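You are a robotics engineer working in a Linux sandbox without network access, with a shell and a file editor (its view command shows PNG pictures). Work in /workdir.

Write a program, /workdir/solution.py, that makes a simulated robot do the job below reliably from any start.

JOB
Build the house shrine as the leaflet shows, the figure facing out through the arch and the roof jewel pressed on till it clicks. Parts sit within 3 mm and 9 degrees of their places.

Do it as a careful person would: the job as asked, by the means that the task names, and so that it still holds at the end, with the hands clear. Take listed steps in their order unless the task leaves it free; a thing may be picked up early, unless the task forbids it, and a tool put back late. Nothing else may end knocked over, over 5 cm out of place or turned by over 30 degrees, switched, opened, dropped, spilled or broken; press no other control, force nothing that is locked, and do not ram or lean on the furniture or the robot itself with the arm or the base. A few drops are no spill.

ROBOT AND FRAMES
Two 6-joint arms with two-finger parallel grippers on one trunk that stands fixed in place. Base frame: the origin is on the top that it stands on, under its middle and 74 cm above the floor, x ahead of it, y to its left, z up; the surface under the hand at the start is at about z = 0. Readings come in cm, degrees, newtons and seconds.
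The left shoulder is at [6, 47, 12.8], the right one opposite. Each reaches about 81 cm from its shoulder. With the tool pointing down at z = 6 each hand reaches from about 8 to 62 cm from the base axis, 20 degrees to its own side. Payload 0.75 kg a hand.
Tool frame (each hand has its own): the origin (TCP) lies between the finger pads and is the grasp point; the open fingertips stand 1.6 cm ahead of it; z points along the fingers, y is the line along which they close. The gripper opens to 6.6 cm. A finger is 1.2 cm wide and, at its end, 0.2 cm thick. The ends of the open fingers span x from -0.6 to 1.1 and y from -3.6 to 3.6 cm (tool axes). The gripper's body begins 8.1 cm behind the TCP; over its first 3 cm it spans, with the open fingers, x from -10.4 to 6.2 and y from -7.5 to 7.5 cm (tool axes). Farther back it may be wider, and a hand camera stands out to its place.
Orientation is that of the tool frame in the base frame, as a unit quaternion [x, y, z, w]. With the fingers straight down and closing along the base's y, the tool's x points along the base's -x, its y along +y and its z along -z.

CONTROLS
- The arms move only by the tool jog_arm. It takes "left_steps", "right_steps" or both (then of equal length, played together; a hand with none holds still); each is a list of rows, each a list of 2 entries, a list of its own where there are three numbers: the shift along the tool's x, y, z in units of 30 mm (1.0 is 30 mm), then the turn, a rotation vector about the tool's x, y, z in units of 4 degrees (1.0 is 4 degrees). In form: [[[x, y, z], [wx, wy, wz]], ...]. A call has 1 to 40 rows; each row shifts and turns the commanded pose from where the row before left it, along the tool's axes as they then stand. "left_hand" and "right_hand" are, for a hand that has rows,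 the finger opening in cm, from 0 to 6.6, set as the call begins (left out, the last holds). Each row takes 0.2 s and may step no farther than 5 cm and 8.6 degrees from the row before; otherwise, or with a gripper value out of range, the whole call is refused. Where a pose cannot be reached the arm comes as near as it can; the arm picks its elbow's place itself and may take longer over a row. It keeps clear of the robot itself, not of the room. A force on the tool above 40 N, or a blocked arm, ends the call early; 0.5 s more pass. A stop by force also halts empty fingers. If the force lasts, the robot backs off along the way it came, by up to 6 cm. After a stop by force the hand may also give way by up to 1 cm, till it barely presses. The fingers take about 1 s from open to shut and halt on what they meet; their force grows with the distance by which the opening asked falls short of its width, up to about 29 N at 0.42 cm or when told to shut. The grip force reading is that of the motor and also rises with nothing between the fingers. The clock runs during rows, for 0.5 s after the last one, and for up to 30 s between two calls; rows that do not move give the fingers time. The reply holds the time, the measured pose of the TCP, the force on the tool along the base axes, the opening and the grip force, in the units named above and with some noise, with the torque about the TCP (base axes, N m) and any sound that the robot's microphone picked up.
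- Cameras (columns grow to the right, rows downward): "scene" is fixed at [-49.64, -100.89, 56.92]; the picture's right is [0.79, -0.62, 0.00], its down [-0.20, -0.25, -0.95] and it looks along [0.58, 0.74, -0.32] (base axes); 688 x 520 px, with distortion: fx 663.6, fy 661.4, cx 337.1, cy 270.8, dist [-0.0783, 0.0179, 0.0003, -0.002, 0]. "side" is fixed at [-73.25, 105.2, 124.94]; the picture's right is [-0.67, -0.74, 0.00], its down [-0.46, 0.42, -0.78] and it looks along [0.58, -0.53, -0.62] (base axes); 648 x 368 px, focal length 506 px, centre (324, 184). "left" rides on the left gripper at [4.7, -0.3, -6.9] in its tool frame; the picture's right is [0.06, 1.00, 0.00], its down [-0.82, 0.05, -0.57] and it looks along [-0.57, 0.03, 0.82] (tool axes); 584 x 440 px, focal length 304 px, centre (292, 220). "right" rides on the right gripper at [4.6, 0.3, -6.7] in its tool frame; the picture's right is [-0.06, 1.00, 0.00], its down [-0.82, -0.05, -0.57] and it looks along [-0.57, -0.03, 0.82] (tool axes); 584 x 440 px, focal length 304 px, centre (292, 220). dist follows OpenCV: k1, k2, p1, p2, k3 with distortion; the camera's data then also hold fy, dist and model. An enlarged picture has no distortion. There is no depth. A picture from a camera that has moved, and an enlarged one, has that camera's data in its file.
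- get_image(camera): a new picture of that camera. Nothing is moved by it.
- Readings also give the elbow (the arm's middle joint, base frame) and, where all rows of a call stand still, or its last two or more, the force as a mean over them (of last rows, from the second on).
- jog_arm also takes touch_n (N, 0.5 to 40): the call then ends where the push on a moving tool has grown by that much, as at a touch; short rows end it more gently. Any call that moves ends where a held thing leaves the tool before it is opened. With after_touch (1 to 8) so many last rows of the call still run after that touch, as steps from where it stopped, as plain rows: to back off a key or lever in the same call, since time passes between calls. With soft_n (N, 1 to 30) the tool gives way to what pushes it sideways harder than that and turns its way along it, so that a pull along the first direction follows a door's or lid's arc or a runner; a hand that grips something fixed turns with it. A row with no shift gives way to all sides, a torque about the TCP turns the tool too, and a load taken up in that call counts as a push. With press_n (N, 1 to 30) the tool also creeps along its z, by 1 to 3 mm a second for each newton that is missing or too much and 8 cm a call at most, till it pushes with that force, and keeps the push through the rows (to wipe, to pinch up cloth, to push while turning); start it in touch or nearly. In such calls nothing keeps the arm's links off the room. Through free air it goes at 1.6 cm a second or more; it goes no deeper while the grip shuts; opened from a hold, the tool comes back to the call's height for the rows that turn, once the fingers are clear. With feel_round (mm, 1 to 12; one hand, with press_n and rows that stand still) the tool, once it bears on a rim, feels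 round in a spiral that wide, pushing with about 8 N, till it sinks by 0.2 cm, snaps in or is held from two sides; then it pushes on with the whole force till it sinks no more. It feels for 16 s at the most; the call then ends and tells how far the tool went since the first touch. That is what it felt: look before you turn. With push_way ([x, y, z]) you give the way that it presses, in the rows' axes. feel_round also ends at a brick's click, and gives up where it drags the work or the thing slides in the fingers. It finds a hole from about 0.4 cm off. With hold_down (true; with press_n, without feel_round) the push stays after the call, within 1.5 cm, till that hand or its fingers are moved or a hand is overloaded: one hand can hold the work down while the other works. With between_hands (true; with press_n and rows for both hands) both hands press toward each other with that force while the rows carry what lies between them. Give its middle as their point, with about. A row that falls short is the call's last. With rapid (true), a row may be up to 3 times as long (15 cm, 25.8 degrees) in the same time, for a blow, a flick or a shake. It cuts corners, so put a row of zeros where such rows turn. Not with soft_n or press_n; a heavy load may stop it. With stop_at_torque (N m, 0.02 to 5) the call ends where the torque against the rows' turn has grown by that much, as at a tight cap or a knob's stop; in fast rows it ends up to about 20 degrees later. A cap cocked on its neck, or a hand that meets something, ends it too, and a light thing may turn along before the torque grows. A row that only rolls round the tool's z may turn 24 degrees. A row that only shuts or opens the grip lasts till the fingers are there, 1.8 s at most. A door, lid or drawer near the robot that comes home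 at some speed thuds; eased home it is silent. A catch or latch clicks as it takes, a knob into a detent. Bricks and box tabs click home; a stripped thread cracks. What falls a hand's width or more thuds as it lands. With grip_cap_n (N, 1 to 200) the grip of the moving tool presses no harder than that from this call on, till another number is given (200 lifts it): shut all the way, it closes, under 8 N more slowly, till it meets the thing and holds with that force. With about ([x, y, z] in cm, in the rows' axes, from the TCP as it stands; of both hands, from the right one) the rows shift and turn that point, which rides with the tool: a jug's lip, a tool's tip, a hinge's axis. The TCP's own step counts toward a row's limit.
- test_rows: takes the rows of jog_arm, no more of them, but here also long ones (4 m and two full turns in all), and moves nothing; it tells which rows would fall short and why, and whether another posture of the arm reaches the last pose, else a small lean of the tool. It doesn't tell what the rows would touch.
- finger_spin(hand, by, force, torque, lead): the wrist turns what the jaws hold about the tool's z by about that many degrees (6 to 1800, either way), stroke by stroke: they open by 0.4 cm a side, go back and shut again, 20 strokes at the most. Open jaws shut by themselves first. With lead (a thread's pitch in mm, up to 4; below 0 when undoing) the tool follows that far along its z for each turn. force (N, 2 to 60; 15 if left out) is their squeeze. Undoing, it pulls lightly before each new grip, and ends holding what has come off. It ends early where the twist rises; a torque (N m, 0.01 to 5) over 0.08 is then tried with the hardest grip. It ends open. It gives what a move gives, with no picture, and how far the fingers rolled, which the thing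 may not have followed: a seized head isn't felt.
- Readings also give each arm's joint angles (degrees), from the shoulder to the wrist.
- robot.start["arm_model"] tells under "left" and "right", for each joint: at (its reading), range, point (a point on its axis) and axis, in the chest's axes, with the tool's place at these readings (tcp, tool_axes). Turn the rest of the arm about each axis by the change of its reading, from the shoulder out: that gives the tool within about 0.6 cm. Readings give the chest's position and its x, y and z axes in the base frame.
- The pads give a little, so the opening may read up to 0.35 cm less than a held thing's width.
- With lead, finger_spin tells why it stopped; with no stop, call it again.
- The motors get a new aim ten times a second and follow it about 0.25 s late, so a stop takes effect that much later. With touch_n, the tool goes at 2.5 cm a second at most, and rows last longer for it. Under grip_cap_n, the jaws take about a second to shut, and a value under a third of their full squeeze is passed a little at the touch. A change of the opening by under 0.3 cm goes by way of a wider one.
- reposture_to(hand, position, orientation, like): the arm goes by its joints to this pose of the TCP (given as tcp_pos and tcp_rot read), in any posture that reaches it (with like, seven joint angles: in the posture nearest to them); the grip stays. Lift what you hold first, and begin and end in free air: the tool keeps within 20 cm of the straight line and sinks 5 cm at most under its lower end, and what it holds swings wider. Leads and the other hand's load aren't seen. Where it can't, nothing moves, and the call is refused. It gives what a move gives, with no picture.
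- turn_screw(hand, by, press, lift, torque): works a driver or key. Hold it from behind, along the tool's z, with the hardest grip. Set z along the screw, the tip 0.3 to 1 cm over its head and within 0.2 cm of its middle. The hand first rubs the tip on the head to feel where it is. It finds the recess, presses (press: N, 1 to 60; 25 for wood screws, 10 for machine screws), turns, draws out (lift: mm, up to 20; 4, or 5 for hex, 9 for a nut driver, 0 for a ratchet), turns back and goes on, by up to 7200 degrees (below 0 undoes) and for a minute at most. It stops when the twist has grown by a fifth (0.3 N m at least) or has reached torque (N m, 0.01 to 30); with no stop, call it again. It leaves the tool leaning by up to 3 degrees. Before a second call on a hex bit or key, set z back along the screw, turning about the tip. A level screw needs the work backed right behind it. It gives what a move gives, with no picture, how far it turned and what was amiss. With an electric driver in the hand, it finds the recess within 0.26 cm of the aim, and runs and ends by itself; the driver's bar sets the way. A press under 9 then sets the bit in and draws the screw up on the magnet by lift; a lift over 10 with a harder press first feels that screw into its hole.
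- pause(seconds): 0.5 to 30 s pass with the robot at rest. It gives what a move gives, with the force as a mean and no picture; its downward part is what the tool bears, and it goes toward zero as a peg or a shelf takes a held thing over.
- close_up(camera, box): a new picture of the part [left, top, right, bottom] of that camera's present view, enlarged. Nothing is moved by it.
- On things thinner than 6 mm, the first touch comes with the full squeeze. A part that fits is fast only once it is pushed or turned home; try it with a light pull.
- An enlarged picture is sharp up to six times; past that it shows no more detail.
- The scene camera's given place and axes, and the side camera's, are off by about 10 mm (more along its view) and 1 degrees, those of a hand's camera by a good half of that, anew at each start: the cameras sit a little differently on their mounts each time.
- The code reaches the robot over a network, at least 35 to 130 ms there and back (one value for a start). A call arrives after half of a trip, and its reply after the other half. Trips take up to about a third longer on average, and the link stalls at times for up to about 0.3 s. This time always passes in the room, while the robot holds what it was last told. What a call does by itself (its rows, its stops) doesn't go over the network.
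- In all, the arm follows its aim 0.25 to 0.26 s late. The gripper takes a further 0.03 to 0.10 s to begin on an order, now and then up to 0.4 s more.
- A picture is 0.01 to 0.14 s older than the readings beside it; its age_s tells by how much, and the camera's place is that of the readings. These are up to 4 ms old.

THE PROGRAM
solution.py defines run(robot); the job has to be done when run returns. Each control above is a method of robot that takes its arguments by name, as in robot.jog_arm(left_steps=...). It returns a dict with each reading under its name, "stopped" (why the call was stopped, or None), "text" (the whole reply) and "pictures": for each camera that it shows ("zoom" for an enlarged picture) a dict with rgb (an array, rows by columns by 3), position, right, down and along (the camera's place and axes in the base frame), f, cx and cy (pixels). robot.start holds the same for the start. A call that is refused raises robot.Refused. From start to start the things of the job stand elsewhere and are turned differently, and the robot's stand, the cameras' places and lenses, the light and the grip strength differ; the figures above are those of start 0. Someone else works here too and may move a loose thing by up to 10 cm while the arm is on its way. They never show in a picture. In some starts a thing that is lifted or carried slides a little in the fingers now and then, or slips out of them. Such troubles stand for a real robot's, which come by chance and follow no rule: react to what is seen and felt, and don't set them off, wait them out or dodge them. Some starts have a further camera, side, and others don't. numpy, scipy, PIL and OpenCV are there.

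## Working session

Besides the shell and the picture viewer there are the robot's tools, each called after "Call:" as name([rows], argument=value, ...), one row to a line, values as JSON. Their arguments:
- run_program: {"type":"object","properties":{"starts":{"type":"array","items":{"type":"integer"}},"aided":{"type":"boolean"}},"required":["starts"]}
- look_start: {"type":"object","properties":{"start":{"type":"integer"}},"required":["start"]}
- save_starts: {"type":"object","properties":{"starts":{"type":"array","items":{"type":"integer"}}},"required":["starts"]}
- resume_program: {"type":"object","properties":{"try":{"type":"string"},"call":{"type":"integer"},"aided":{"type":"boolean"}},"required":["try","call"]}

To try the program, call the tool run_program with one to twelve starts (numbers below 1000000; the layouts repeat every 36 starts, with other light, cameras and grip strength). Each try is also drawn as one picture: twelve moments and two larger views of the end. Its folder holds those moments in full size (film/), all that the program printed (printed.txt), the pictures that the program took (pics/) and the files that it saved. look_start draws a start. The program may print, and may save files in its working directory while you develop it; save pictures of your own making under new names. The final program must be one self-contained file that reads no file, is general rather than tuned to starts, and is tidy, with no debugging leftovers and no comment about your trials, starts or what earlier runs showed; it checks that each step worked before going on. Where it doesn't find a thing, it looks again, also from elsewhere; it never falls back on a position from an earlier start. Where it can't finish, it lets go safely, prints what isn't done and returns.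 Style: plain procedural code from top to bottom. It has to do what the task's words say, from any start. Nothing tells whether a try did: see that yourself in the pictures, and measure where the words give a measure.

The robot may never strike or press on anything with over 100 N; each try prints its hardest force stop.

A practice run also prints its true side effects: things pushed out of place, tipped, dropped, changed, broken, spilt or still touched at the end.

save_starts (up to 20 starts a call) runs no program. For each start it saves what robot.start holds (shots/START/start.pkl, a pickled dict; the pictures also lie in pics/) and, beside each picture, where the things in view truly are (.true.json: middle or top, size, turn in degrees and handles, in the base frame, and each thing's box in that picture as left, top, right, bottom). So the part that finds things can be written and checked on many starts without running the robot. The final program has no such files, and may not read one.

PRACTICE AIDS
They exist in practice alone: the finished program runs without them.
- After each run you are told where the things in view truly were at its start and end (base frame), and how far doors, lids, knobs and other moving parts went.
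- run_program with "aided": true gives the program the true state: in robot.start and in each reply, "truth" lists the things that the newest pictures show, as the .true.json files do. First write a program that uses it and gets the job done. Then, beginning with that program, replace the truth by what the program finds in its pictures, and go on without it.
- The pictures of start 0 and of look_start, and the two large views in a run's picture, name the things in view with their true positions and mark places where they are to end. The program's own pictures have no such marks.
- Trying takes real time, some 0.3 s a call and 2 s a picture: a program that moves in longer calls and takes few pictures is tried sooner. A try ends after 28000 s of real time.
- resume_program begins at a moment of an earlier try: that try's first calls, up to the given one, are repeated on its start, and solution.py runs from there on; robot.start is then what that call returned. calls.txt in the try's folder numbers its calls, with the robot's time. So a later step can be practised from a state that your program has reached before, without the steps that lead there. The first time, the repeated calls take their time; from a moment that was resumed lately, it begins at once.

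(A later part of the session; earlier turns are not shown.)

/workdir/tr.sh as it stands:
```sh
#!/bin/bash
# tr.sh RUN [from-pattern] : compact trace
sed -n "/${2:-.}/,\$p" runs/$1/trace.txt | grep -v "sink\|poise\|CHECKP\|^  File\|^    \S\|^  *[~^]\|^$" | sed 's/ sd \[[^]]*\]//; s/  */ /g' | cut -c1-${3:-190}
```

```bash
cd /workdir && ./tr.sh 042_start8033 "DROP" 200 | head -120
```

```text
 354.5 #217 DROPPED arch [ 30.09 -18.06 5.54]
 354.5 #217 dropped for practice
 370.9 #229 tumbled 18 arch 7 3 [([28.8, -20.1, 1.2], 78), ([28.4, -20.6, 2.7], 95), ([28.2, -20.7, 2.9], 65)]
 383.5 #235 examined arch [ 25.03 -15.82 0.29] -139.8 2 share 0.71 suits 0.47
 383.5 #235 examined arch [ 32.33 -24.6 2.54] -140.6 2 share 0.69 suits 0.45
 383.5 #235 settled arch [ 28.74 -20.27 1.39] 79 -0.98 arch
 392.1 #241 examined base [24.76 -4.95 0.04] 101.9 2 share 0.89 suits 0.52
 398.6 #246 sight 21 arch right True share 0.87 suits 0.63 [-0.04 -0.09 -0.05 0.08 0.04 0.1 ]
 409.2 #253 gap 0 1.11
 409.2 #254 close_on right arch flat_arch True
 409.2 #254 grasped arch right gap 1.11 20.0 tilt 11
 428.2 #263 passing 22 0.22 [ 0.18 0.97 0.05 -3.93 0.92 -4.61] gap 1.16
 436.3 #268 gap 0 0.01
 438.6 #270 gap 4.59 4.51
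 440.5 #271 close_on left arch arch False
 440.5 #271 the arch has not been passed to the other hand
 447.5 #277 !! stopped in row 34 (right hand): the held thing left the tool; the commanded pose is now th ['heard: thud']
 455.2 #277 the left arm was stopped: stopped in row 34 (right hand): the held thing left the tool; the commanded pose is now the measured one
 473.8 #289 tumbled 23 arch 7 3 [([7.8, 7.3, 0.3], 91), ([9.6, 7.7, 1.7], 103), ([9.9, 6.7, 0.9], 97)]
 484.8 #295 examined arch [ 5.35 12.67 0.25] -154.4 2 share 0.82 suits 0.39
 484.8 #295 examined arch [10.46 2.1 0.26] -153.7 2 share 0.78 suits 0.36
 484.8 #295 settled arch [7.92 7.36 0.25] 90 -1.0 arch
 493.5 #301 examined base [24.69 -5. 0.02] 101.8 2 share 0.98 suits 0.65
 505.1 #308 sight 26 arch left True share 0.72 suits 0.53 [ 0.04 -0.05 0.03 -0.02 -0.03 0.06]
 514.1 #314 gap 0 1.08
 514.1 #315 close_on left arch flat_arch True
 514.1 #315 grasped arch left gap 1.08 19.9 tilt 1
 529.1 #323 passing 27 0.76 [ 0.02 0.11 -0.11 -0.41 -0.16 -0.11] gap 1.08
 538.5 #329 gap 0 0.4
 538.5 #330 close_on right arch arch True
 547.4 #336 in hand 0.69 [-0.03 -0.07 -0. 0.61 -0.23 0.45]
 547.4 #336 Traceback (most recent call last):
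KeyError: 'practice over'
 547.4 #337 !! ['heard: thud, thud']
 583.0 #355 ===== lattice 1
 592.0 #362 sight 28 lattice 1 right True share 0.60 suits 0.51 [-0. 0.02 0.06 -0.03 -0.08 0.15]
 601.8 #368 gap 0 0.42
 601.8 #368 close_on right lattice 1 lattice True
 601.8 #368 grasped lattice 1 right gap 0.42 19.7 tilt 1
 613.9 #373 DROPPED lattice 1 [ 29.83 -18. 5.51]
 613.9 #373 dropped for practice
 631.0 #385 tumbled 29 lattice 1 7 3 [([30.1, -11.6, 2.6], 81), ([30.0, -13.2, 3.1], 71), ([30.1, -13.4, 3.2], 68)]
 642.5 #391 examined lattice 1 [28.85 -4.88 2.67] -169.5 2 share 0.78 suits 0.56
 642.5 #391 examined lattice 1 [ 30.47 -16.54 2.65] -174.4 2 share 0.77 suits 0.52
 642.5 #391 settled lattice 1 [ 29.66 -10.69 2.64] 90 1.0 lattice 1
 651.1 #397 examined base [24.73 -4.97 0.04] 101.9 2 share 0.97 suits 0.57
 657.9 #402 sight 32 lattice 1 right True share 0.90 suits 0.80 [ 0.08 -0.13 -0.09 -0.04 0.09 -0.07]
 666.7 #408 gap 0 0.02
 668.6 #410 gap 1.58 1.57
 670.6 #411 close_on right lattice 1 flat_lattice False
 684.5 #420 tumbled 33 lattice 1 7 3 [([30.5, -11.9, 2.1], 110), ([29.7, -10.0, 3.5], 59), ([30.5, -13.7, 1.6], 107)]
 696.2 #426 examined lattice 1 [29.1 -6.58 4.54] 12.1 2 share 0.94 suits 0.62
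 696.2 #426 examined lattice 1 [ 31.38 -17.3 0.16] 11.8 2 share 0.95 suits 0.61
 696.2 #426 settled lattice 1 [ 30.23 -11.94 2.35] 112 0.93 lattice 1
 707.4 #432 sight 35 lattice 1 right True share 0.96 suits 0.85 [-0.14 0.15 -0.02 -0.02 0.06 -0.08]
 716.2 #438 gap 0 0.0
 718.0 #440 gap 1.57 1.6
 720.1 #441 close_on right lattice 1 flat_lattice False
 733.6 #450 tumbled 36 lattice 1 7 3 [([30.5, -12.3, 2.6], 112), ([30.1, -10.8, 2.5], 63), ([30.6, -13.5, 1.8], 106)]
 744.7 #456 examined lattice 1 [ 31.41 -17.4 0.24] 11.6 2 share 0.81 suits 0.60
 744.7 #456 examined lattice 1 [29.15 -6.7 4.4 ] 12.0 2 share 0.95 suits 0.58
 744.7 #456 settled lattice 1 [ 30.29 -12.09 2.3 ] 111 0.93 lattice 1
 749.8 #461 sight 38 lattice 1 right True share 0.96 suits 0.86 [-0.06 0.08 -0.08 -0. 0.11 0.02]
 758.6 #467 gap 0 0.01
 760.4 #469 gap 1.6 1.61
 762.6 #470 close_on right lattice 1 flat_lattice False
 777.7 #479 tumbled 39 lattice 1 7 3 [([30.5, -12.1, 2.6], 111), ([31.1, -13.5, 1.8], 107), ([31.4, -12.0, 1.3], 85)]
 788.4 #485 examined lattice 1 [ 31.66 -17.77 0.17] 10.9 2 share 0.95 suits 0.71
 788.4 #485 examined lattice 1 [29.56 -6.89 4.17] 10.8 2 share 0.97 suits 0.73
 788.4 #485 settled lattice 1 [ 30.61 -12.32 2.17] 70 -0.94 lattice 1
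 799.3 #491 sight 41 lattice 1 right True share 1.00 suits 0.84 [ 0. 0.08 -0.01 0.01 0.05 0.14]
 809.7 #498 gap 0 0.0
 812.5 #500 gap 1.61 1.6
 814.5 #501 close_on right lattice 1 flat_lattice False
 814.5 #501 gone
 821.4 #507 examined base [24.74 -4.97 -0.01] 102.0 2 share 0.96 suits 0.69
 827.5 #512 sight 43 lattice 1 right True share 1.00 suits 0.85 [ 0.15 0.09 -0. 0.02 0.03 -0.01]
 839.1 #520 gap 0 0.0
 841.0 #522 gap 1.6 1.59
 843.0 #523 close_on right lattice 1 flat_lattice False
 843.0 #523 gone
 852.1 #529 examined base [24.72 -4.86 0.04] 102.0 2 share 0.97 suits 0.39
 858.1 #534 sight 45 lattice 1 right True share 1.00 suits 0.83 [ 0.04 0.03 0.03 0.05 -0. 0.08]
 869.6 #542 gap 0 0.01
 871.9 #544 gap 1.59 1.58
 873.8 #545 close_on right lattice 1 flat_lattice False
 873.8 #545 gone
 873.8 #545 Traceback (most recent call last):
<run_path>.Trouble: the lattice 1 is not in its seat
 873.8 #545 Stopped: practice over
 878.5 #547 Not done: halo, lotus, figure, post 1, post 2, post 3, post 4, plain, lattice 1, lattice 2, arch, bowl, candlestick 1, candlestick 2, lid, ceiling, roof, jewel
```

```bash
cd /workdir && cat src/g_find.py
```

```text
# ---------------------------------------------------------------- finding things

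CELL = 0.5
GRID_X, GRID_Y, GRID_Z = np.arange(-12, 80, CELL), np.arange(-68, 76, CELL), np.arange(CELL / 2, 15, CELL)
GROUND = np.stack(np.meshgrid(GRID_X, GRID_Y, [0.5], indexing='ij'), -1)[:, :, 0]
LEANING = pose(R=rot('y', 29))
# The turns at which each kind is sought.
TURNS = dict(base=range(0, 360, 10), leaflet=range(-12, 13, 3), rack=range(0, 360, 6), holder=range(0, 180, 6),
             roof=range(0, 90, 10), ceiling=range(0, 90, 10))
# The turns that look much alike from afar, and are told apart from near.
SPINS = dict(base=(0, 180), rack=(0, 180), holder=(0, 180), figure=range(0, 360, 20), lotus=range(0, 90, 12), roof=range(0, 90, 10),
             post=range(0, 90, 12))
SEEN = set()
LARGE = ['leaflet', 'rack', 'holder', 'roof', 'ceiling']
FLAT = list(SLOTS['rack'])
SMALL = ['figure', 'candlestick 1', 'candlestick 2', 'bowl', 'lotus', 'lid', 'jewel']


def known(but=()):
    return [(SHAPES[kind_of(name)], T) for name, T in THINGS.items() if name not in but]


def usable(view, scene=()):
    """Where the picture shows neither the fingers nor the other arm nor the scene's things."""
    mask = np.ones(view['img'].shape[:2], np.float32)
    for model, T in view['hand'] + list(scene):
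        for piece in model:
            points = apply(T, piece['points'])
            if np.max((points - view['T'][:3, 3]) @ view['T'][:3, 2]) > 3:
                hull = cv2.convexHull(np.clip(project(view, points), -2e4, 2e4).astype(np.int32))
                cv2.fillConvexPoly(mask, hull, 0)
                cv2.polylines(mask, [hull], True, 0, 7)
    balls = np.concatenate(arm_balls(other(view['arm']), view['partner'], hand_balls(WIDE)) + (FIXED_BALLS,))
    depth = (balls[:, :3] - view['T'][:3, 3]) @ view['T'][:3, 2]
    for ball, far in zip(balls, depth):
        if far > ball[3] + 3:
            cv2.circle(mask, [int(v) for v in project(view, ball[:3])], int(ball[3] * view['f'] / far) + 2, 0, -1)
    return mask


def volume(views, scene=(), heights=GRID_Z):
    """For each cell over the table the mean of the tints that the views show there, and how well the table is seen."""
    total = np.zeros((len(heights), len(GRID_X), len(GRID_Y), 4), np.float32)
    seen = np.zeros(total.shape[:3], np.float32)
    for view in views:
        mask, R = usable(view, scene), view['T'][:3, :3]
        image = tints(view, 1.0) * mask[..., None]
        lens = np.array([[view['f'], 0, view['c'][0] - 0.5], [0, view['f'], view['c'][1] - 0.5], [0, 0, 1]]) @ R.T
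        depth = np.float32((GROUND - view['T'][:3, 3]) @ R[:, 2])
        for k, z in enumerate(heights):
            warp = lens @ np.c_[(0, CELL, 0), (CELL, 0, 0), (GRID_X[0], GRID_Y[0], z) - view['T'][:3, 3]]
            far = depth + np.float32((z - 0.5) * R[2, 2])
            weight = (far > 5) * (45 / np.maximum(far, 45)) ** 3
            how = dict(dsize=depth.shape[::-1], flags=cv2.INTER_LINEAR | cv2.WARP_INVERSE_MAP)
            total[k] += cv2.warpPerspective(image, warp, **how) * weight[..., None]
            seen[k] += cv2.warpPerspective(mask, warp, **how) * weight
    return np.moveaxis(total / (seen[..., None] + 0.3), 3, 0).copy(), seen[0]


def whole(name, but=()):
    """The model of a thing together with all that stands in it."""
    return SHAPES[kind_of(name)] + joined((SHAPES[kind_of(part)], T) for part, T in STORED.get(name, {}).items() if part not in but)


def probes(name):
    """Points on a thing's surface and points beside it, each with a tint and a weight."""
    if name == 'leaflet':
        inner = apply(LEANING, list(product([0], range(-20, 21, 4), (0.5, 1.5))) + list(product([0], (-20.3, 20.3), range(1, 12))))
        outer = np.r_[list(product((-1, -2), range(-20, 21, 4), [0])), apply(LEANING, list(product([0], (-22.3, 22.3), range(1, 12))))]
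        return np.r_[inner, outer], np.full(88, 3), np.repeat((1, -1), 44) / 44
    model, found = whole(name), []
    corners = np.concatenate([piece['points'] for piece in model])
    centre, size = (corners.min(0) + corners.max(0)) / 2, norm(np.ptp(corners, axis=0))
    pixels = np.random.default_rng(0).uniform(-0.5, 0.5, (500, 2)) * size
    for azimuth in range(20, 360, 45):
        back = rot('z', azimuth) @ rot('y', -40)
        view = dict(T=pose(centre + back[:, 0] * 200, back @ rot('y', -90)), f=200.0, c=np.zeros(2))
        depth, owner, stuff, normal = cast(view, pixels, [(model, np.eye(4))])
        points = view['T'][:3, 3] + rays(view, pixels) * depth[:, None]
        found.append(np.c_[points, normal, KINDS[stuff]][owner == 0])
    found = np.concatenate(found)
    points, tint, weights, across = [], [], [], (1, 0, 1) if name in FLAT else (1, 1, 0)
    for t in range(3):
        alike = found[(found[:, 6] == t) & (found[:, 2] < GRID_Z[-1])]
        sides = alike[np.linalg.norm(alike[:, 3:6] * across, axis=1) > 0.436]
        for part, depth, sign in ((alike, -0.2, 1), (sides, 1.1, -0.8)):
            part = part[::1 + len(part) // 70]
            points.append(part[:, :3] + depth * (part[:, 3:6] if sign > 0 else unit(part[:, 3:6] * across)))
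            tint += [t] * len(part)
            weights += [sign * np.sqrt(len(alike) / len(found)) / max(len(part), 1)] * len(part)
    return np.concatenate(points), tint, weights


def peaks(cells, name, allowed=True):
    """The likeliest upright place of a thing in a volume, with its score."""
    points, tint, weights = probes(name)
    pad = 48
    cells = np.pad(cells, ((0, 0), (0, 0), (pad, pad), (pad, pad)))
    best, best_yaw = np.full(GROUND.shape[:2], -1, np.float32), np.zeros(GROUND.shape[:2])
    for yaw in TURNS.get(name, [0]):
        at = np.round(points @ rot('z', yaw).T / CELL + (pad, pad, -0.5)).astype(int)
        score = np.zeros_like(best)
        for (i, j, k), t, weight in zip(np.clip(at, 0, (2 * pad, 2 * pad, len(GRID_Z) - 1)), tint, weights):
            score += np.float32(weight) * cells[t, k, i:i + len(GRID_X), j:j + len(GRID_Y)]
        best_yaw[score > best] = yaw
        best = np.maximum(best, score)
    i, j = np.unravel_index(np.where(allowed, best, -1).argmax(), best.shape)
    return float(best[i, j]), flat(GRID_X[i], GRID_Y[j], 0, best_yaw[i, j])


def free_ground(but=()):
    """The cells of the table within reach that nothing known stands on."""
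    cells, space = GROUND.reshape(-1, 3), obstacles('left', but, partner=False)
    near = np.min([np.linalg.norm(cells - SHOULDER[h], axis=1) for h in SIDE], axis=0)
    free = (box_distance(cells, space) > 1) & (near < 70) & (near > 16) & (np.hypot(cells[:, 0], cells[:, 1]) > 8)
    if 'leaflet' in THINGS:
        local = apply(inv(THINGS['leaflet']), cells)
        free &= ((local[:, 0] < 0) | (np.abs(local[:, 1]) > 21)) & (cells[:, 0] < ROOM['wall'])
    return (free & (cells[:, 0] > 2) & (np.abs(cells[:, 1]) < 56)).reshape(GROUND.shape[:2])


def put(name, T):
    """Note where a thing is, with all that stands in it."""
    THINGS[name] = T
    for part, inside in STORED.get(name, {}).items():
        THINGS[part] = T @ inside


def forget(name):
    for part in [name] + list(STORED.get(name, {})):
        THINGS.pop(part, None)


def bounds(name, T, margin=0.0):
    """The corners of a box round a thing and all that stands in it."""
    points = np.concatenate([block_corners(kind_of(name))] + [
        apply(inside, block_corners(kind_of(part))) for part, inside in STORED.get(name, {}).items()])
    low, high = points.min(0) - (margin, margin, 0), np.minimum(points.max(0), 25 if name != 'leaflet' else (25, 25, 12)) + margin
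    return apply(T, list(product(*zip(low, high))))


def around(x, y, z, size):
    return np.array([(x + i * size, y + j * size, z) for i, j in CORNERS])


def watch(points, zoom=True, **wishes):
    """A picture of the points by whichever free hand gets a view of them, or None."""
    hands = sorted((h for h in SIDE if not ARM[h]['held']), key=lambda h: norm(np.mean(points, axis=0) - SHOULDER[h]))
    for h, make_way in product(hands, (False, True)):
        if make_way:
            park(other(h))
        if face(h, points, **wishes):
            return look(h, points if zoom else None)
    return None


def cover(views, times, interest):
    """Add views till the table has been seen so many times wherever it is of interest."""
    interest = interest * free_ground()
    for _ in range(8):
        need = interest * np.clip(1 - volume(views, known(), [1.0])[1] / times, 0, 1)
        need = need * cv2.GaussianBlur(need, (0, 0), 5 / CELL)
        if need.max() < 0.2:
            break
        target = GROUND[np.unravel_index(need.argmax(), need.shape)]
        near = np.linalg.norm(GROUND - target, axis=2) < 12
        points = GROUND[near & (need > 0.2 * need.max())]
        eyes = [v['T'][:3, 3] for v in views[-3:]]
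        view = watch(points[::1 + len(points) // 30], False, far=(30, 44), rise=(45, 85), unlike=eyes)
        views += [view] if view else []
        interest = np.where(near, interest * 0.8, interest)


def standing(name, T):
    """Whether a thing at a pose stands on the table the way it is meant to."""
    return name in STORED or name == 'leaflet' or lean_of(T) < 10 and T[2, 3] < 0.6 and not slots_of(name)


def middle_of(name):
    return np.array([0, 0, block_corners(kind_of(name))[:, 2].max() / 2])


def either_end(name, T):
    """A part's pose and, if it lies on its side, that pose end for end."""
    return [T] + [T @ pose(2 * middle_of(name), rot('x', 180))] * int(lean_of(T) > 45)


def doubt_of(name, T):
    """How far a thing may be from a pose at which it was seen from afar."""
    if standing(name, T):
        return spread((0.6, 0.6, 0.1), (0.3, 0.3, 3))
    return spread((0.4, 0.4, 0.8), 3.0, T[:3, :3], T[:3, :3] @ middle_of(name))


def examine(name, T):
    """Look from near at what may be the thing. Gives the pictures, and its pose if it is."""
    kind, views, points, family = kind_of(name), [], bounds(name, T, 1.0), [name] + list(STORED.get(name, {}))
    size, upright, others = norm(np.ptp(points, axis=0)), standing(name, T), known(family)
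    for _ in range(2):
        fresh = []
        for rise in ((50, 75), (30, 55), (30, 70))[:3 if kind == 'figure' else 2]:
            eyes = [v['T'][:3, 3] for v in views + fresh]
            view = watch(points, far=(18 + 0.5 * size, 30 + 0.6 * size), rise=rise, skip=family, unlike=eyes)
            fresh += [view] if view else []
        if not fresh:
            break
        views += fresh
        found = [recognise(fresh, whole(name), P, doubt_of(name, P), SPINS.get(kind, [0]), others) for P in either_end(name, T)]
        found = max(found, key=lambda b: merit(b, others))
        if found['share'] > 0.55 and (found['share'] + found['suits'] > 0.88 or name == 'leaflet'):
            return views, found['T']
        if found['share'] < 0.3:
            break
        T = level(found['T']) if upright and name != 'leaflet' else found['T']
    return views, None


def seek(names, views, near=None):
    """Find things on the table, round a place if one is given; their likeliest places are examined from near."""
    interest = np.ones(GROUND.shape[:2]) if near is None else np.exp(-(np.linalg.norm(GROUND - near, axis=2) / 20) ** 4)
    refused = []
    for attempt in range(9):
        missing = [name for name in names if name not in THINGS]
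        if not missing:
            break
        ROOM['floor'] = min(max(bounds(name, np.eye(4))[:, 2].max() for name in missing + [n for n in SMALL if n not in SEEN]), 25)
        cover(views, 2 + min(attempt, 4), interest if attempt < 3 else np.ones_like(interest))
        cells, _ = volume(views, known())
        for name in missing * min(1 + attempt, 3):
            allowed = free_ground() & (interest > 0.3 * (attempt < 3))
            for kind, place, when in refused:
                if kind == kind_of(name) and attempt - when < 6:
                    allowed &= np.linalg.norm(GROUND - place, axis=2) > 2.5 + 0.3 * when
            score, T = peaks(cells, name, allowed)
            if score > 0.12 and name not in THINGS:
                closer, found = examine(name, T @ LEANING if name == 'leaflet' else T)
                views += closer
                if found is None:
                    refused.append((kind_of(name), T[:3, 3], attempt))
                else:
                    put(name, found)
                    SEEN.add(name)
                    if name == 'leaflet':
                        ROOM['wall'] = found[0, 3] + 17
    ROOM['floor'] = 2.0


def require(names):
    missing = [name for name in names if name not in THINGS]
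    if missing:
        raise Trouble('not found: ' + ', '.join(missing))


def tumbled(views, name, place, reach):
    """The poses round a place, however turned, at which a part best suits the views by its main tint."""
    points, kinds, weights = map(np.array, probes(name))
    tint, middle, corner = np.bincount(kinds, np.abs(weights)).argmax(), middle_of(name), (GRID_X[0], GRID_Y[0], GRID_Z[0])
    points, weights = points[kinds == tint] - middle, weights[kinds == tint]
    alike = [([piece for piece in model if KINDS[STUFFS.index(piece['stuff'])] == tint], T) for model, T in known()]
    cells = np.moveaxis(volume(views, alike)[0][tint], 0, -1)
    odds = np.float64(cells * (np.linalg.norm(GROUND - place, axis=2) < reach)[..., None]) ** 4
    odds = (odds / (1 + GRID_Z)).ravel() + 1e-30
    spots = corner + CELL * np.transpose(np.unravel_index(DICE.choice(len(odds), 6000, p=odds / odds.sum()), cells.shape))
    leans, rolls = ((0, 60, 80, 90, 90, 90), (90, -90)) if name in FLAT else ((0, 0, 30, 60, 80, 90, 90), range(360))
    turns = Rotation.from_euler('ZYZ', np.transpose([DICE.choice(angles, 6000) for angles in (range(360), leans, rolls)]), degrees=True).as_matrix()
    centres = spots - np.einsum('nij,nj->ni', turns, DICE.choice(points[weights > 0], 6000))
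    for n in range(7):
        at = points @ turns.transpose(0, 2, 1) + centres[:, None]
        i, j, k = np.moveaxis(np.clip(np.round((at - corner) / CELL).astype(int), 0, np.array(cells.shape) - 1), -1, 0)
        lowest = at[:, weights > 0, 2].min(1)
        score = cells[i, j, k] @ weights + 0.2 * np.minimum(lowest, 0) - 0.02 * np.maximum(lowest - 0.5, 0)
        best = np.argsort(-score)[:100] if n == 0 else score.reshape(100, -1).argmax(1) + 40 * np.arange(100)
        found = [pose(centres[m], turns[m]) for m in best[np.argsort(-score[best])]]
        steps = DICE.normal(size=(4000, 6)) * (1, 1, 1, 0.25, 0.25, 0.25) * 0.7 ** n * (np.arange(4000) % 40 > 0)[:, None]
        centres = np.repeat(centres[best], 40, axis=0) + steps[:, :3]
        turns = Rotation.from_rotvec(steps[:, 3:]).as_matrix() @ np.repeat(turns[best], 40, axis=0)
    distinct = []
    for T in found:
        if len(distinct) < 5 and all(norm((T - P)[:3, 3]) > 1.5 or abs(T[:3, 2] @ P[:3, 2]) < 0.9 for P in distinct):
            distinct.append(T)
    return [P for T in distinct for P in either_end(name, T @ pose(-middle))]


def slots_of(name):
    """The stands that have a slot for a part, each with that slot."""
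    return [(owner, slots[name]) for owner, slots in SLOTS.items() if name in slots]


def settle(name, T):
    """Note where a loose part is. One that is back in its slot belongs to the rack or the holder again."""
    THINGS[name] = T
    for owner, slot in slots_of(name):
        if norm((THINGS[owner] @ slot - T)[:3, 3]) < 0.55 and lean_of(T) < 5:
            STORED[owner][name] = slot
            put(owner, THINGS[owner])


def find_fallen(name, place):
    """Search round a place for a part that may lie on its side, or stand on something."""
    model, middle, views, place = SHAPES[kind_of(name)], middle_of(name), [], place * (1, 1, 0)
    ROOM['floor'] = 2 * middle[2] + 2.5
    for reach in (7, 17, 11, 30, 20):
        size = min(reach, 12)
        for rise in ((55, 80), (35, 60), (35, 60)):
            view = watch(np.r_[around(*place, size), around(*place[:2], 2 * middle[2], size / 2)], far=(16 + size, 28 + size), rise=rise,
                         skip=list(THINGS), unlike=[v['T'][:3, 3] for v in views[-3:]])
            views += [view] if view else []
        cover(views, 2, 1.0 * (np.linalg.norm(GROUND - place, axis=2) < reach))
        found = []
        for T in [THINGS[owner] @ slot for owner, slot in slots_of(name)] + tumbled(views, name, place, reach):
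            shown = [v for v in views if len(outline(v, model, T, known() + v['hand'])['t']) > 10][-4:]
            if shown:
                b = locate(shown, model, T, spread((0.5, 0.5, 0.9), 6.0, T[:3, :3], T[:3, :3] @ middle), known())
                if box_distance(apply(b['T'], [middle]), obstacles('left', partner=False))[0] > 0.3:
                    found.append((merit(b, known()) + b['suits'], len(found), b['T']))
        for _, _, T in sorted(found)[:-3:-1]:
            closer, T = examine(name, level(T) if standing(name, T) else T)
            views += closer
            if T is not None:
                ROOM['floor'] = 2.0
                return settle(name, T)
    ROOM['floor'] = 2.0


def find_near(name, place, fallen):
    """Search round a place for a thing: standing on the table, and if it is a part, wherever it may have fallen."""
    for anyhow in (fallen, not fallen):
        if name not in THINGS and anyhow and name not in STORED:
            find_fallen(name, place)
        if name not in THINGS and not anyhow and not slots_of(name):
            seek([name], [], place)
    require([name])
```

```bash
cd /workdir; for s in 8029 8030 8034; do echo "== $s"; ./tr.sh 042_start$s "DROP" 170 | grep -v "examined\|gap [0-9.]* [0-9.]*$" | head -50; done
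```

```text
== 8029
 303.0 #181 DROPPED arch [ 38.7 -10.94 5.31]
 303.0 #181 dropped for practice
 323.4 #193 tumbled 16 arch 7 3 [([38.5, -2.6, 1.4], 90), ([39.7, -4.7, 1.9], 107), ([39.2, -4.8, 3.4], 123)]
 336.8 #199 settled arch [38.35 -2.35 1.34] 90 0.94 arch
 352.2 #210 sight 19 arch right True share 0.74 suits 0.58 [ 0.02 -0.02 0.02 0.05 -0.04 0.09]
 361.2 #217 close_on right arch flat_arch True
 361.2 #217 grasped arch right gap 1.07 32.5 tilt 19
 374.3 #225 passing 20 0.75 [ 0.06 -0.37 -0.03 0.23 0.22 3.73] gap 1.06
 383.6 #232 close_on left arch arch True
 392.4 #238 in hand 0.68 [-0.06 0.06 -0.25 0.45 0.69 -0.09]
 392.4 #238 Traceback (most recent call last):
KeyError: 'practice over'
 427.3 #258 ===== lattice 1
 436.3 #265 sight 21 lattice 1 right True share 0.79 suits 0.69 [-0.09 0.01 0.02 -0.11 0.03 0.02]
 445.4 #271 close_on right lattice 1 lattice True
 445.4 #271 grasped lattice 1 right gap 0.36 33.0 tilt 24
 458.5 #276 DROPPED lattice 1 [ 37.12 -13.46 5.58]
 458.5 #276 dropped for practice
 474.2 #288 tumbled 22 lattice 1 7 3 [([37.3, -5.0, 2.2], 98), ([37.8, -5.8, 1.0], 94), ([37.1, -6.5, 2.5], 91)]
 485.5 #294 settled lattice 1 [37.74 -4.94 0.82] 90 -0.97 lattice 1
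 505.4 #307 sight 25 lattice 1 left True share 0.98 suits 0.68 [ 0.17 0.01 0.26 0.15 0.2 -0.07]
 519.8 #317 close_on left lattice 1 flat_lattice False
 532.5 #326 tumbled 26 lattice 1 7 3 [([37.6, -8.5, 1.0], 85), ([37.7, -6.7, 1.0], 85), ([37.6, -5.1, 0.7], 98)]
 545.4 #332 settled lattice 1 [37.8 -4.85 0.91] 90 0.97 lattice 1
 556.0 #339 sight 28 lattice 1 left True share 0.99 suits 0.83 [ 0.08 -0.05 0.14 0.09 0.04 -0.31]
 569.6 #349 close_on left lattice 1 flat_lattice False
 584.9 #358 tumbled 29 lattice 1 7 3 [([37.7, -6.9, 1.1], 88), ([37.7, -5.2, 0.6], 96), ([37.8, -8.7, 1.7], 100)]
 597.5 #364 settled lattice 1 [37.81 -4.88 0.94] 90 -0.97 lattice 1
 609.8 #371 sight 31 lattice 1 right True share 0.99 suits 0.84 [ 0.07 -0.06 -0. -0.03 -0.05 -0. ]
 622.5 #380 close_on right lattice 1 flat_lattice False
 634.6 #389 tumbled 32 lattice 1 7 3 [([36.8, -6.1, 1.3], 91), ([37.2, -4.4, 1.1], 94), ([36.5, -6.4, 0.6], 91)]
 645.5 #395 settled lattice 1 [36.98 -5.29 1.14] 90 -0.95 lattice 1
 645.5 #395 no grip on the lattice 1 is within reach
 655.5 #401 dragging lattice 1
 694.5 #422 tumbled 35 lattice 1 7 3 [([37.2, -3.1, 0.3], 90), ([37.3, -4.7, 0.4], 90), ([36.9, -5.3, 1.9], 85)]
 705.8 #428 settled lattice 1 [37.23 -3.72 -0.14] 90 1.0 lattice 1
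 705.8 #428 dragging lattice 1
 742.7 #448 tumbled 37 lattice 1 7 3 [([37.6, -2.5, 0.2], 90), ([37.7, -0.5, 0.4], 92), ([36.9, -2.5, 1.9], 79)]
 754.3 #454 settled lattice 1 [37.43 -2.65 -0.17] 91 1.0 lattice 1
 754.3 #454 dragging lattice 1
 797.2 #477 tumbled 39 lattice 1 7 3 [([37.7, -1.6, 0.3], 89), ([37.2, -0.2, 0.2], 92), ([36.4, -2.1, 0.9], 83)]
 813.5 #483 settled lattice 1 [37.41 -1.53 0.13] 90 -1.0 lattice 1
 827.1 #490 sight 41 lattice 1 right True share 0.90 suits 0.82 [ 0.09 -0.05 -0.02 0.02 0.01 0.06]
 841.1 #500 close_on right lattice 1 flat_lattice False
 841.1 #500 gone
 855.8 #511 sight 43 lattice 1 right True share 0.91 suits 0.81 [ 0.29 0.22 -0. 0.03 0.02 -0.27]
 870.2 #521 close_on right lattice 1 flat_lattice False
 870.2 #521 gone
 870.2 #521 Traceback (most recent call last):
<run_path>.Trouble: the lattice 1 is not in its seat
== 8030
 364.3 #214 DROPPED lattice 2 [30.09 -8.81 5.19]
 364.3 #214 dropped for practice
 367.3 #217 ?? short ['right hand out of reach, approached as far as the arm can: row 5 (row 5: joint 5 at its end (1 is at the shoulder); short by 0.4 cm and 0.0 degrees
 379.5 #226 tumbled 18 lattice 2 7 3 [([29.8, -11.3, 2.1], 86), ([29.3, -11.2, 2.9], 112), ([29.4, -13.0, 2.3], 93)]
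 392.2 #232 settled lattice 2 [ 29.62 -12.17 1.47] 90 -0.93 lattice 2
 414.6 #245 sight 21 lattice 2 left True share 0.99 suits 0.74 [-0.34 -0.13 0.08 0.07 0.08 -0.4 ]
 433.9 #259 close_on left lattice 2 flat_lattice False
 446.7 #268 tumbled 22 lattice 2 7 3 [([23.9, -11.2, 6.3], 56), ([28.6, -13.6, 1.5], 89), ([27.3, -12.5, 2.8], 112)]
 486.4 #289 tumbled 25 lattice 2 17 10 [([29.4, -12.4, 2.7], 64), ([27.8, -12.4, 2.9], 74), ([28.6, -9.1, 6.0], 30)]
 497.9 #295 settled lattice 2 [ 29.39 -12.61 2.83] 114 -0.91 lattice 2
 497.9 #295 no grip on the lattice 2 is within reach
 508.1 #301 dragging lattice 2
 544.0 #322 tumbled 28 lattice 2 7 3 [([32.4, -12.1, 1.3], 88), ([32.5, -10.1, 2.1], 110), ([33.2, -9.8, 1.3], 98)]
 560.0 #328 settled lattice 2 [ 32.63 -11.76 0.83] 90 0.98 lattice 2
 560.0 #328 dragging lattice 2
 592.9 #347 tumbled 30 lattice 2 7 3 [([38.4, -10.2, 1.2], 81), ([37.5, -8.0, 2.2], 107), ([37.7, -6.8, 1.2], 100)]
 604.8 #353 settled lattice 2 [38.09 -8.99 0.86] 90 -0.98 lattice 2
 611.7 #358 sight 32 lattice 2 right True share 0.99 suits 0.80 [-0.04 0.07 0.11 -0.13 0.02 0.1 ]
 626.4 #368 close_on right lattice 2 flat_lattice False
 637.5 #377 tumbled 33 lattice 2 7 3 [([38.0, -9.3, 1.7], 82), ([37.7, -7.7, 1.5], 99), ([39.0, -10.1, 1.5], 100)]
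 648.9 #383 settled lattice 2 [37.89 -9.07 0.81] 90 -0.98 lattice 2
 660.7 #389 sight 35 lattice 2 right True share 0.86 suits 0.67 [-0.05 -0.23 0.15 0.07 0.27 -0.01]
 675.1 #399 close_on right lattice 2 flat_lattice False
 689.3 #408 tumbled 36 lattice 2 7 3 [([36.7, -8.9, 0.3], 92), ([38.9, -10.1, 0.5], 89), ([35.6, -6.7, 0.4], 87)]
 702.1 #414 settled lattice 2 [36.51 -8.72 0.04] 90 -1.0 lattice 2
 707.2 #419 sight 38 lattice 2 right True share 0.99 suits 0.81 [-0.04 -0.18 0.17 0.13 0.17 0.14]
 721.7 #429 close_on right lattice 2 flat_lattice False
 735.8 #438 tumbled 39 lattice 2 7 3 [([36.8, -8.8, 0.4], 88), ([39.2, -10.2, 0.3], 90), ([36.2, -7.9, 1.5], 99)]
 748.7 #444 settled lattice 2 [36.85 -8.7 0.07] 90 1.0 lattice 2
 755.9 #449 sight 41 lattice 2 right True share 0.97 suits 0.84 [-0.03 -0.19 0.14 0.12 0.16 -0.01]
 772.3 #460 close_on right lattice 2 flat_lattice False
 784.0 #469 tumbled 42 lattice 2 7 3 [([37.1, -9.6, 0.5], 93), ([39.3, -10.2, 0.7], 91), ([37.3, -10.5, 1.7], 90)]
 797.3 #475 settled lattice 2 [37.01 -8.85 0.1 ] 90 -1.0 lattice 2
 804.9 #480 sight 44 lattice 2 right True share 0.99 suits 0.82 [ 0.02 0.13 0.05 -0.06 -0.05 0.1 ]
 821.1 #491 close_on right lattice 2 flat_lattice False
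 821.1 #491 gone
 838.6 #504 sight 46 lattice 2 right True share 1.00 suits 0.83 [-0.06 0.14 0.03 -0.04 -0.04 0.65]
 854.9 #515 close_on right lattice 2 flat_lattice False
 854.9 #515 gone
 854.9 #515 Traceback (most recent call last):
<run_path>.Trouble: the lattice 2 is not in its seat
 854.9 #515 Stopped: time limit
 858.8 #517 Not done: halo, lotus, figure, post 1, post 2, post 3, post 4, plain, lattice 1, lattice 2, arch, bowl, candlestick 1, candlestick 2, lid, ceiling, roof, jewe
== 8034
 358.5 #224 DROPPED lattice 2 [ 26.64 -15.98 5.08]
 358.5 #224 dropped for practice
 376.6 #236 tumbled 20 lattice 2 7 3 [([26.9, -21.0, 3.8], 128), ([27.3, -21.6, 2.0], 109), ([26.9, -20.5, 0.3], 91)]
 389.3 #242 settled lattice 2 [ 27.67 -22.1 1.83] 108 -0.95 lattice 2
 406.4 #253 sight 23 lattice 2 right True share 0.98 suits 0.85 [ 0.05 -0.17 0.01 0. -0.02 0.18]
 420.6 #263 close_on right lattice 2 flat_lattice False
 434.2 #272 tumbled 24 lattice 2 7 3 [([26.9, -21.2, 3.9], 122), ([27.2, -20.8, 1.9], 109), ([26.6, -20.7, 1.6], 103)]
 444.4 #278 settled lattice 2 [ 27.34 -21.83 1.75] 106 0.96 lattice 2
 450.4 #283 sight 26 lattice 2 right True share 0.89 suits 0.86 [ 0.18 -0.16 0.03 0.01 -0.03 -0.26]
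 462.9 #292 close_on right lattice 2 flat_lattice False
 476.6 #301 tumbled 27 lattice 2 7 3 [([26.7, -21.7, 2.7], 117), ([25.8, -20.8, 1.8], 102), ([26.8, -22.2, 4.1], 52)]
 486.9 #307 settled lattice 2 [ 26.47 -21.87 1.75] 107 -0.96 lattice 2
 493.1 #312 sight 29 lattice 2 right True share 0.91 suits 0.84 [ 0.17 -0.09 0.02 0. -0. -0.47]
 508.7 #323 close_on right lattice 2 flat_lattice False
 521.9 #332 tumbled 30 lattice 2 7 3 [([26.2, -21.6, 2.2], 111), ([25.4, -20.4, 1.7], 73), ([26.0, -21.1, 2.2], 108)]
 534.0 #338 settled lattice 2 [ 26.2 -21.77 1.71] 107 -0.96 lattice 2
 539.7 #343 sight 32 lattice 2 right True share 1.00 suits 0.87 [ 0.1 0.04 0.13 0.08 -0. -0.14]
 552.4 #352 close_on right lattice 2 flat_lattice False
 566.4 #361 tumbled 33 lattice 2 7 3 [([25.3, -20.8, 1.7], 108), ([25.9, -19.9, 1.4], 83), ([24.1, -20.6, 1.5], 92)]
 576.7 #367 settled lattice 2 [ 26.13 -21.81 1.71] 106 -0.96 lattice 2
 581.9 #372 sight 35 lattice 2 right True share 0.98 suits 0.87 [ 0.02 0.06 0.13 0.08 -0. -0.13]
 594.4 #381 close_on right lattice 2 flat_lattice False
 608.3 #390 tumbled 36 lattice 2 7 3 [([25.5, -21.2, 1.6], 100), ([24.9, -19.7, 1.2], 98), ([25.5, -20.1, 1.9], 102)]
 620.3 #396 settled lattice 2 [ 25.92 -21.75 1.71] 106 0.96 lattice 2
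 620.3 #396 the lattice 2 could not be grasped
 636.9 #407 sight 39 lattice 2 right True share 0.99 suits 0.87 [ 0.08 -0.02 0.1 0.06 -0. -0.25]
 649.6 #416 close_on right lattice 2 flat_lattice False
 666.4 #425 tumbled 40 lattice 2 7 3 [([25.3, -21.1, 1.7], 107), ([24.6, -19.7, 1.4], 103), ([25.2, -22.4, 3.2], 61)]
 680.9 #431 settled lattice 2 [ 25.83 -21.7 1.63] 106 0.96 lattice 2
 687.9 #436 sight 42 lattice 2 right True share 0.99 suits 0.87 [ 0.13 0.01 0.15 0.09 0. -0.14]
 700.4 #445 close_on right lattice 2 flat_lattice False
 715.4 #454 tumbled 43 lattice 2 7 3 [([25.9, -21.8, 2.1], 111), ([25.2, -20.4, 1.8], 72), ([24.4, -21.4, 3.1], 62)]
 726.8 #460 settled lattice 2 [ 25.98 -21.6 1.63] 106 -0.96 lattice 2
 732.6 #465 sight 45 lattice 2 right True share 0.99 suits 0.87 [ 0.06 -0.01 0.12 0.06 0.01 0.07]
 745.1 #474 close_on right lattice 2 flat_lattice False
 759.9 #483 tumbled 46 lattice 2 7 3 [([25.6, -20.7, 2.0], 109), ([24.6, -19.7, 1.5], 102), ([25.3, -20.7, 2.4], 112)]
 773.0 #489 settled lattice 2 [ 26.12 -21.56 1.7 ] 106 -0.96 lattice 2
 778.5 #494 sight 48 lattice 2 right True share 0.98 suits 0.88 [ 0.09 0.01 0.09 0.06 -0.01 -0.05]
 792.5 #504 close_on right lattice 2 flat_lattice False
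 792.5 #504 gone
 808.2 #515 sight 50 lattice 2 right True share 0.88 suits 0.59 [ -1.31 -0.54 -0.01 -0.01 -0.04 -10.54]
 822.2 #525 close_on right lattice 2 flat_lattice False
 822.2 #525 gone
 822.2 #525 Traceback (most recent call last):
<run_path>.Trouble: the lattice 2 is not in its seat
 822.2 #525 Stopped: time limit
 827.0 #527 Not done: halo, lotus, figure, post 1, post 2, post 3, post 4, plain, lattice 1, lattice 2, arch, bowl, candlestick 1, candlestick 2, lid, ceiling, roof, jewe
```

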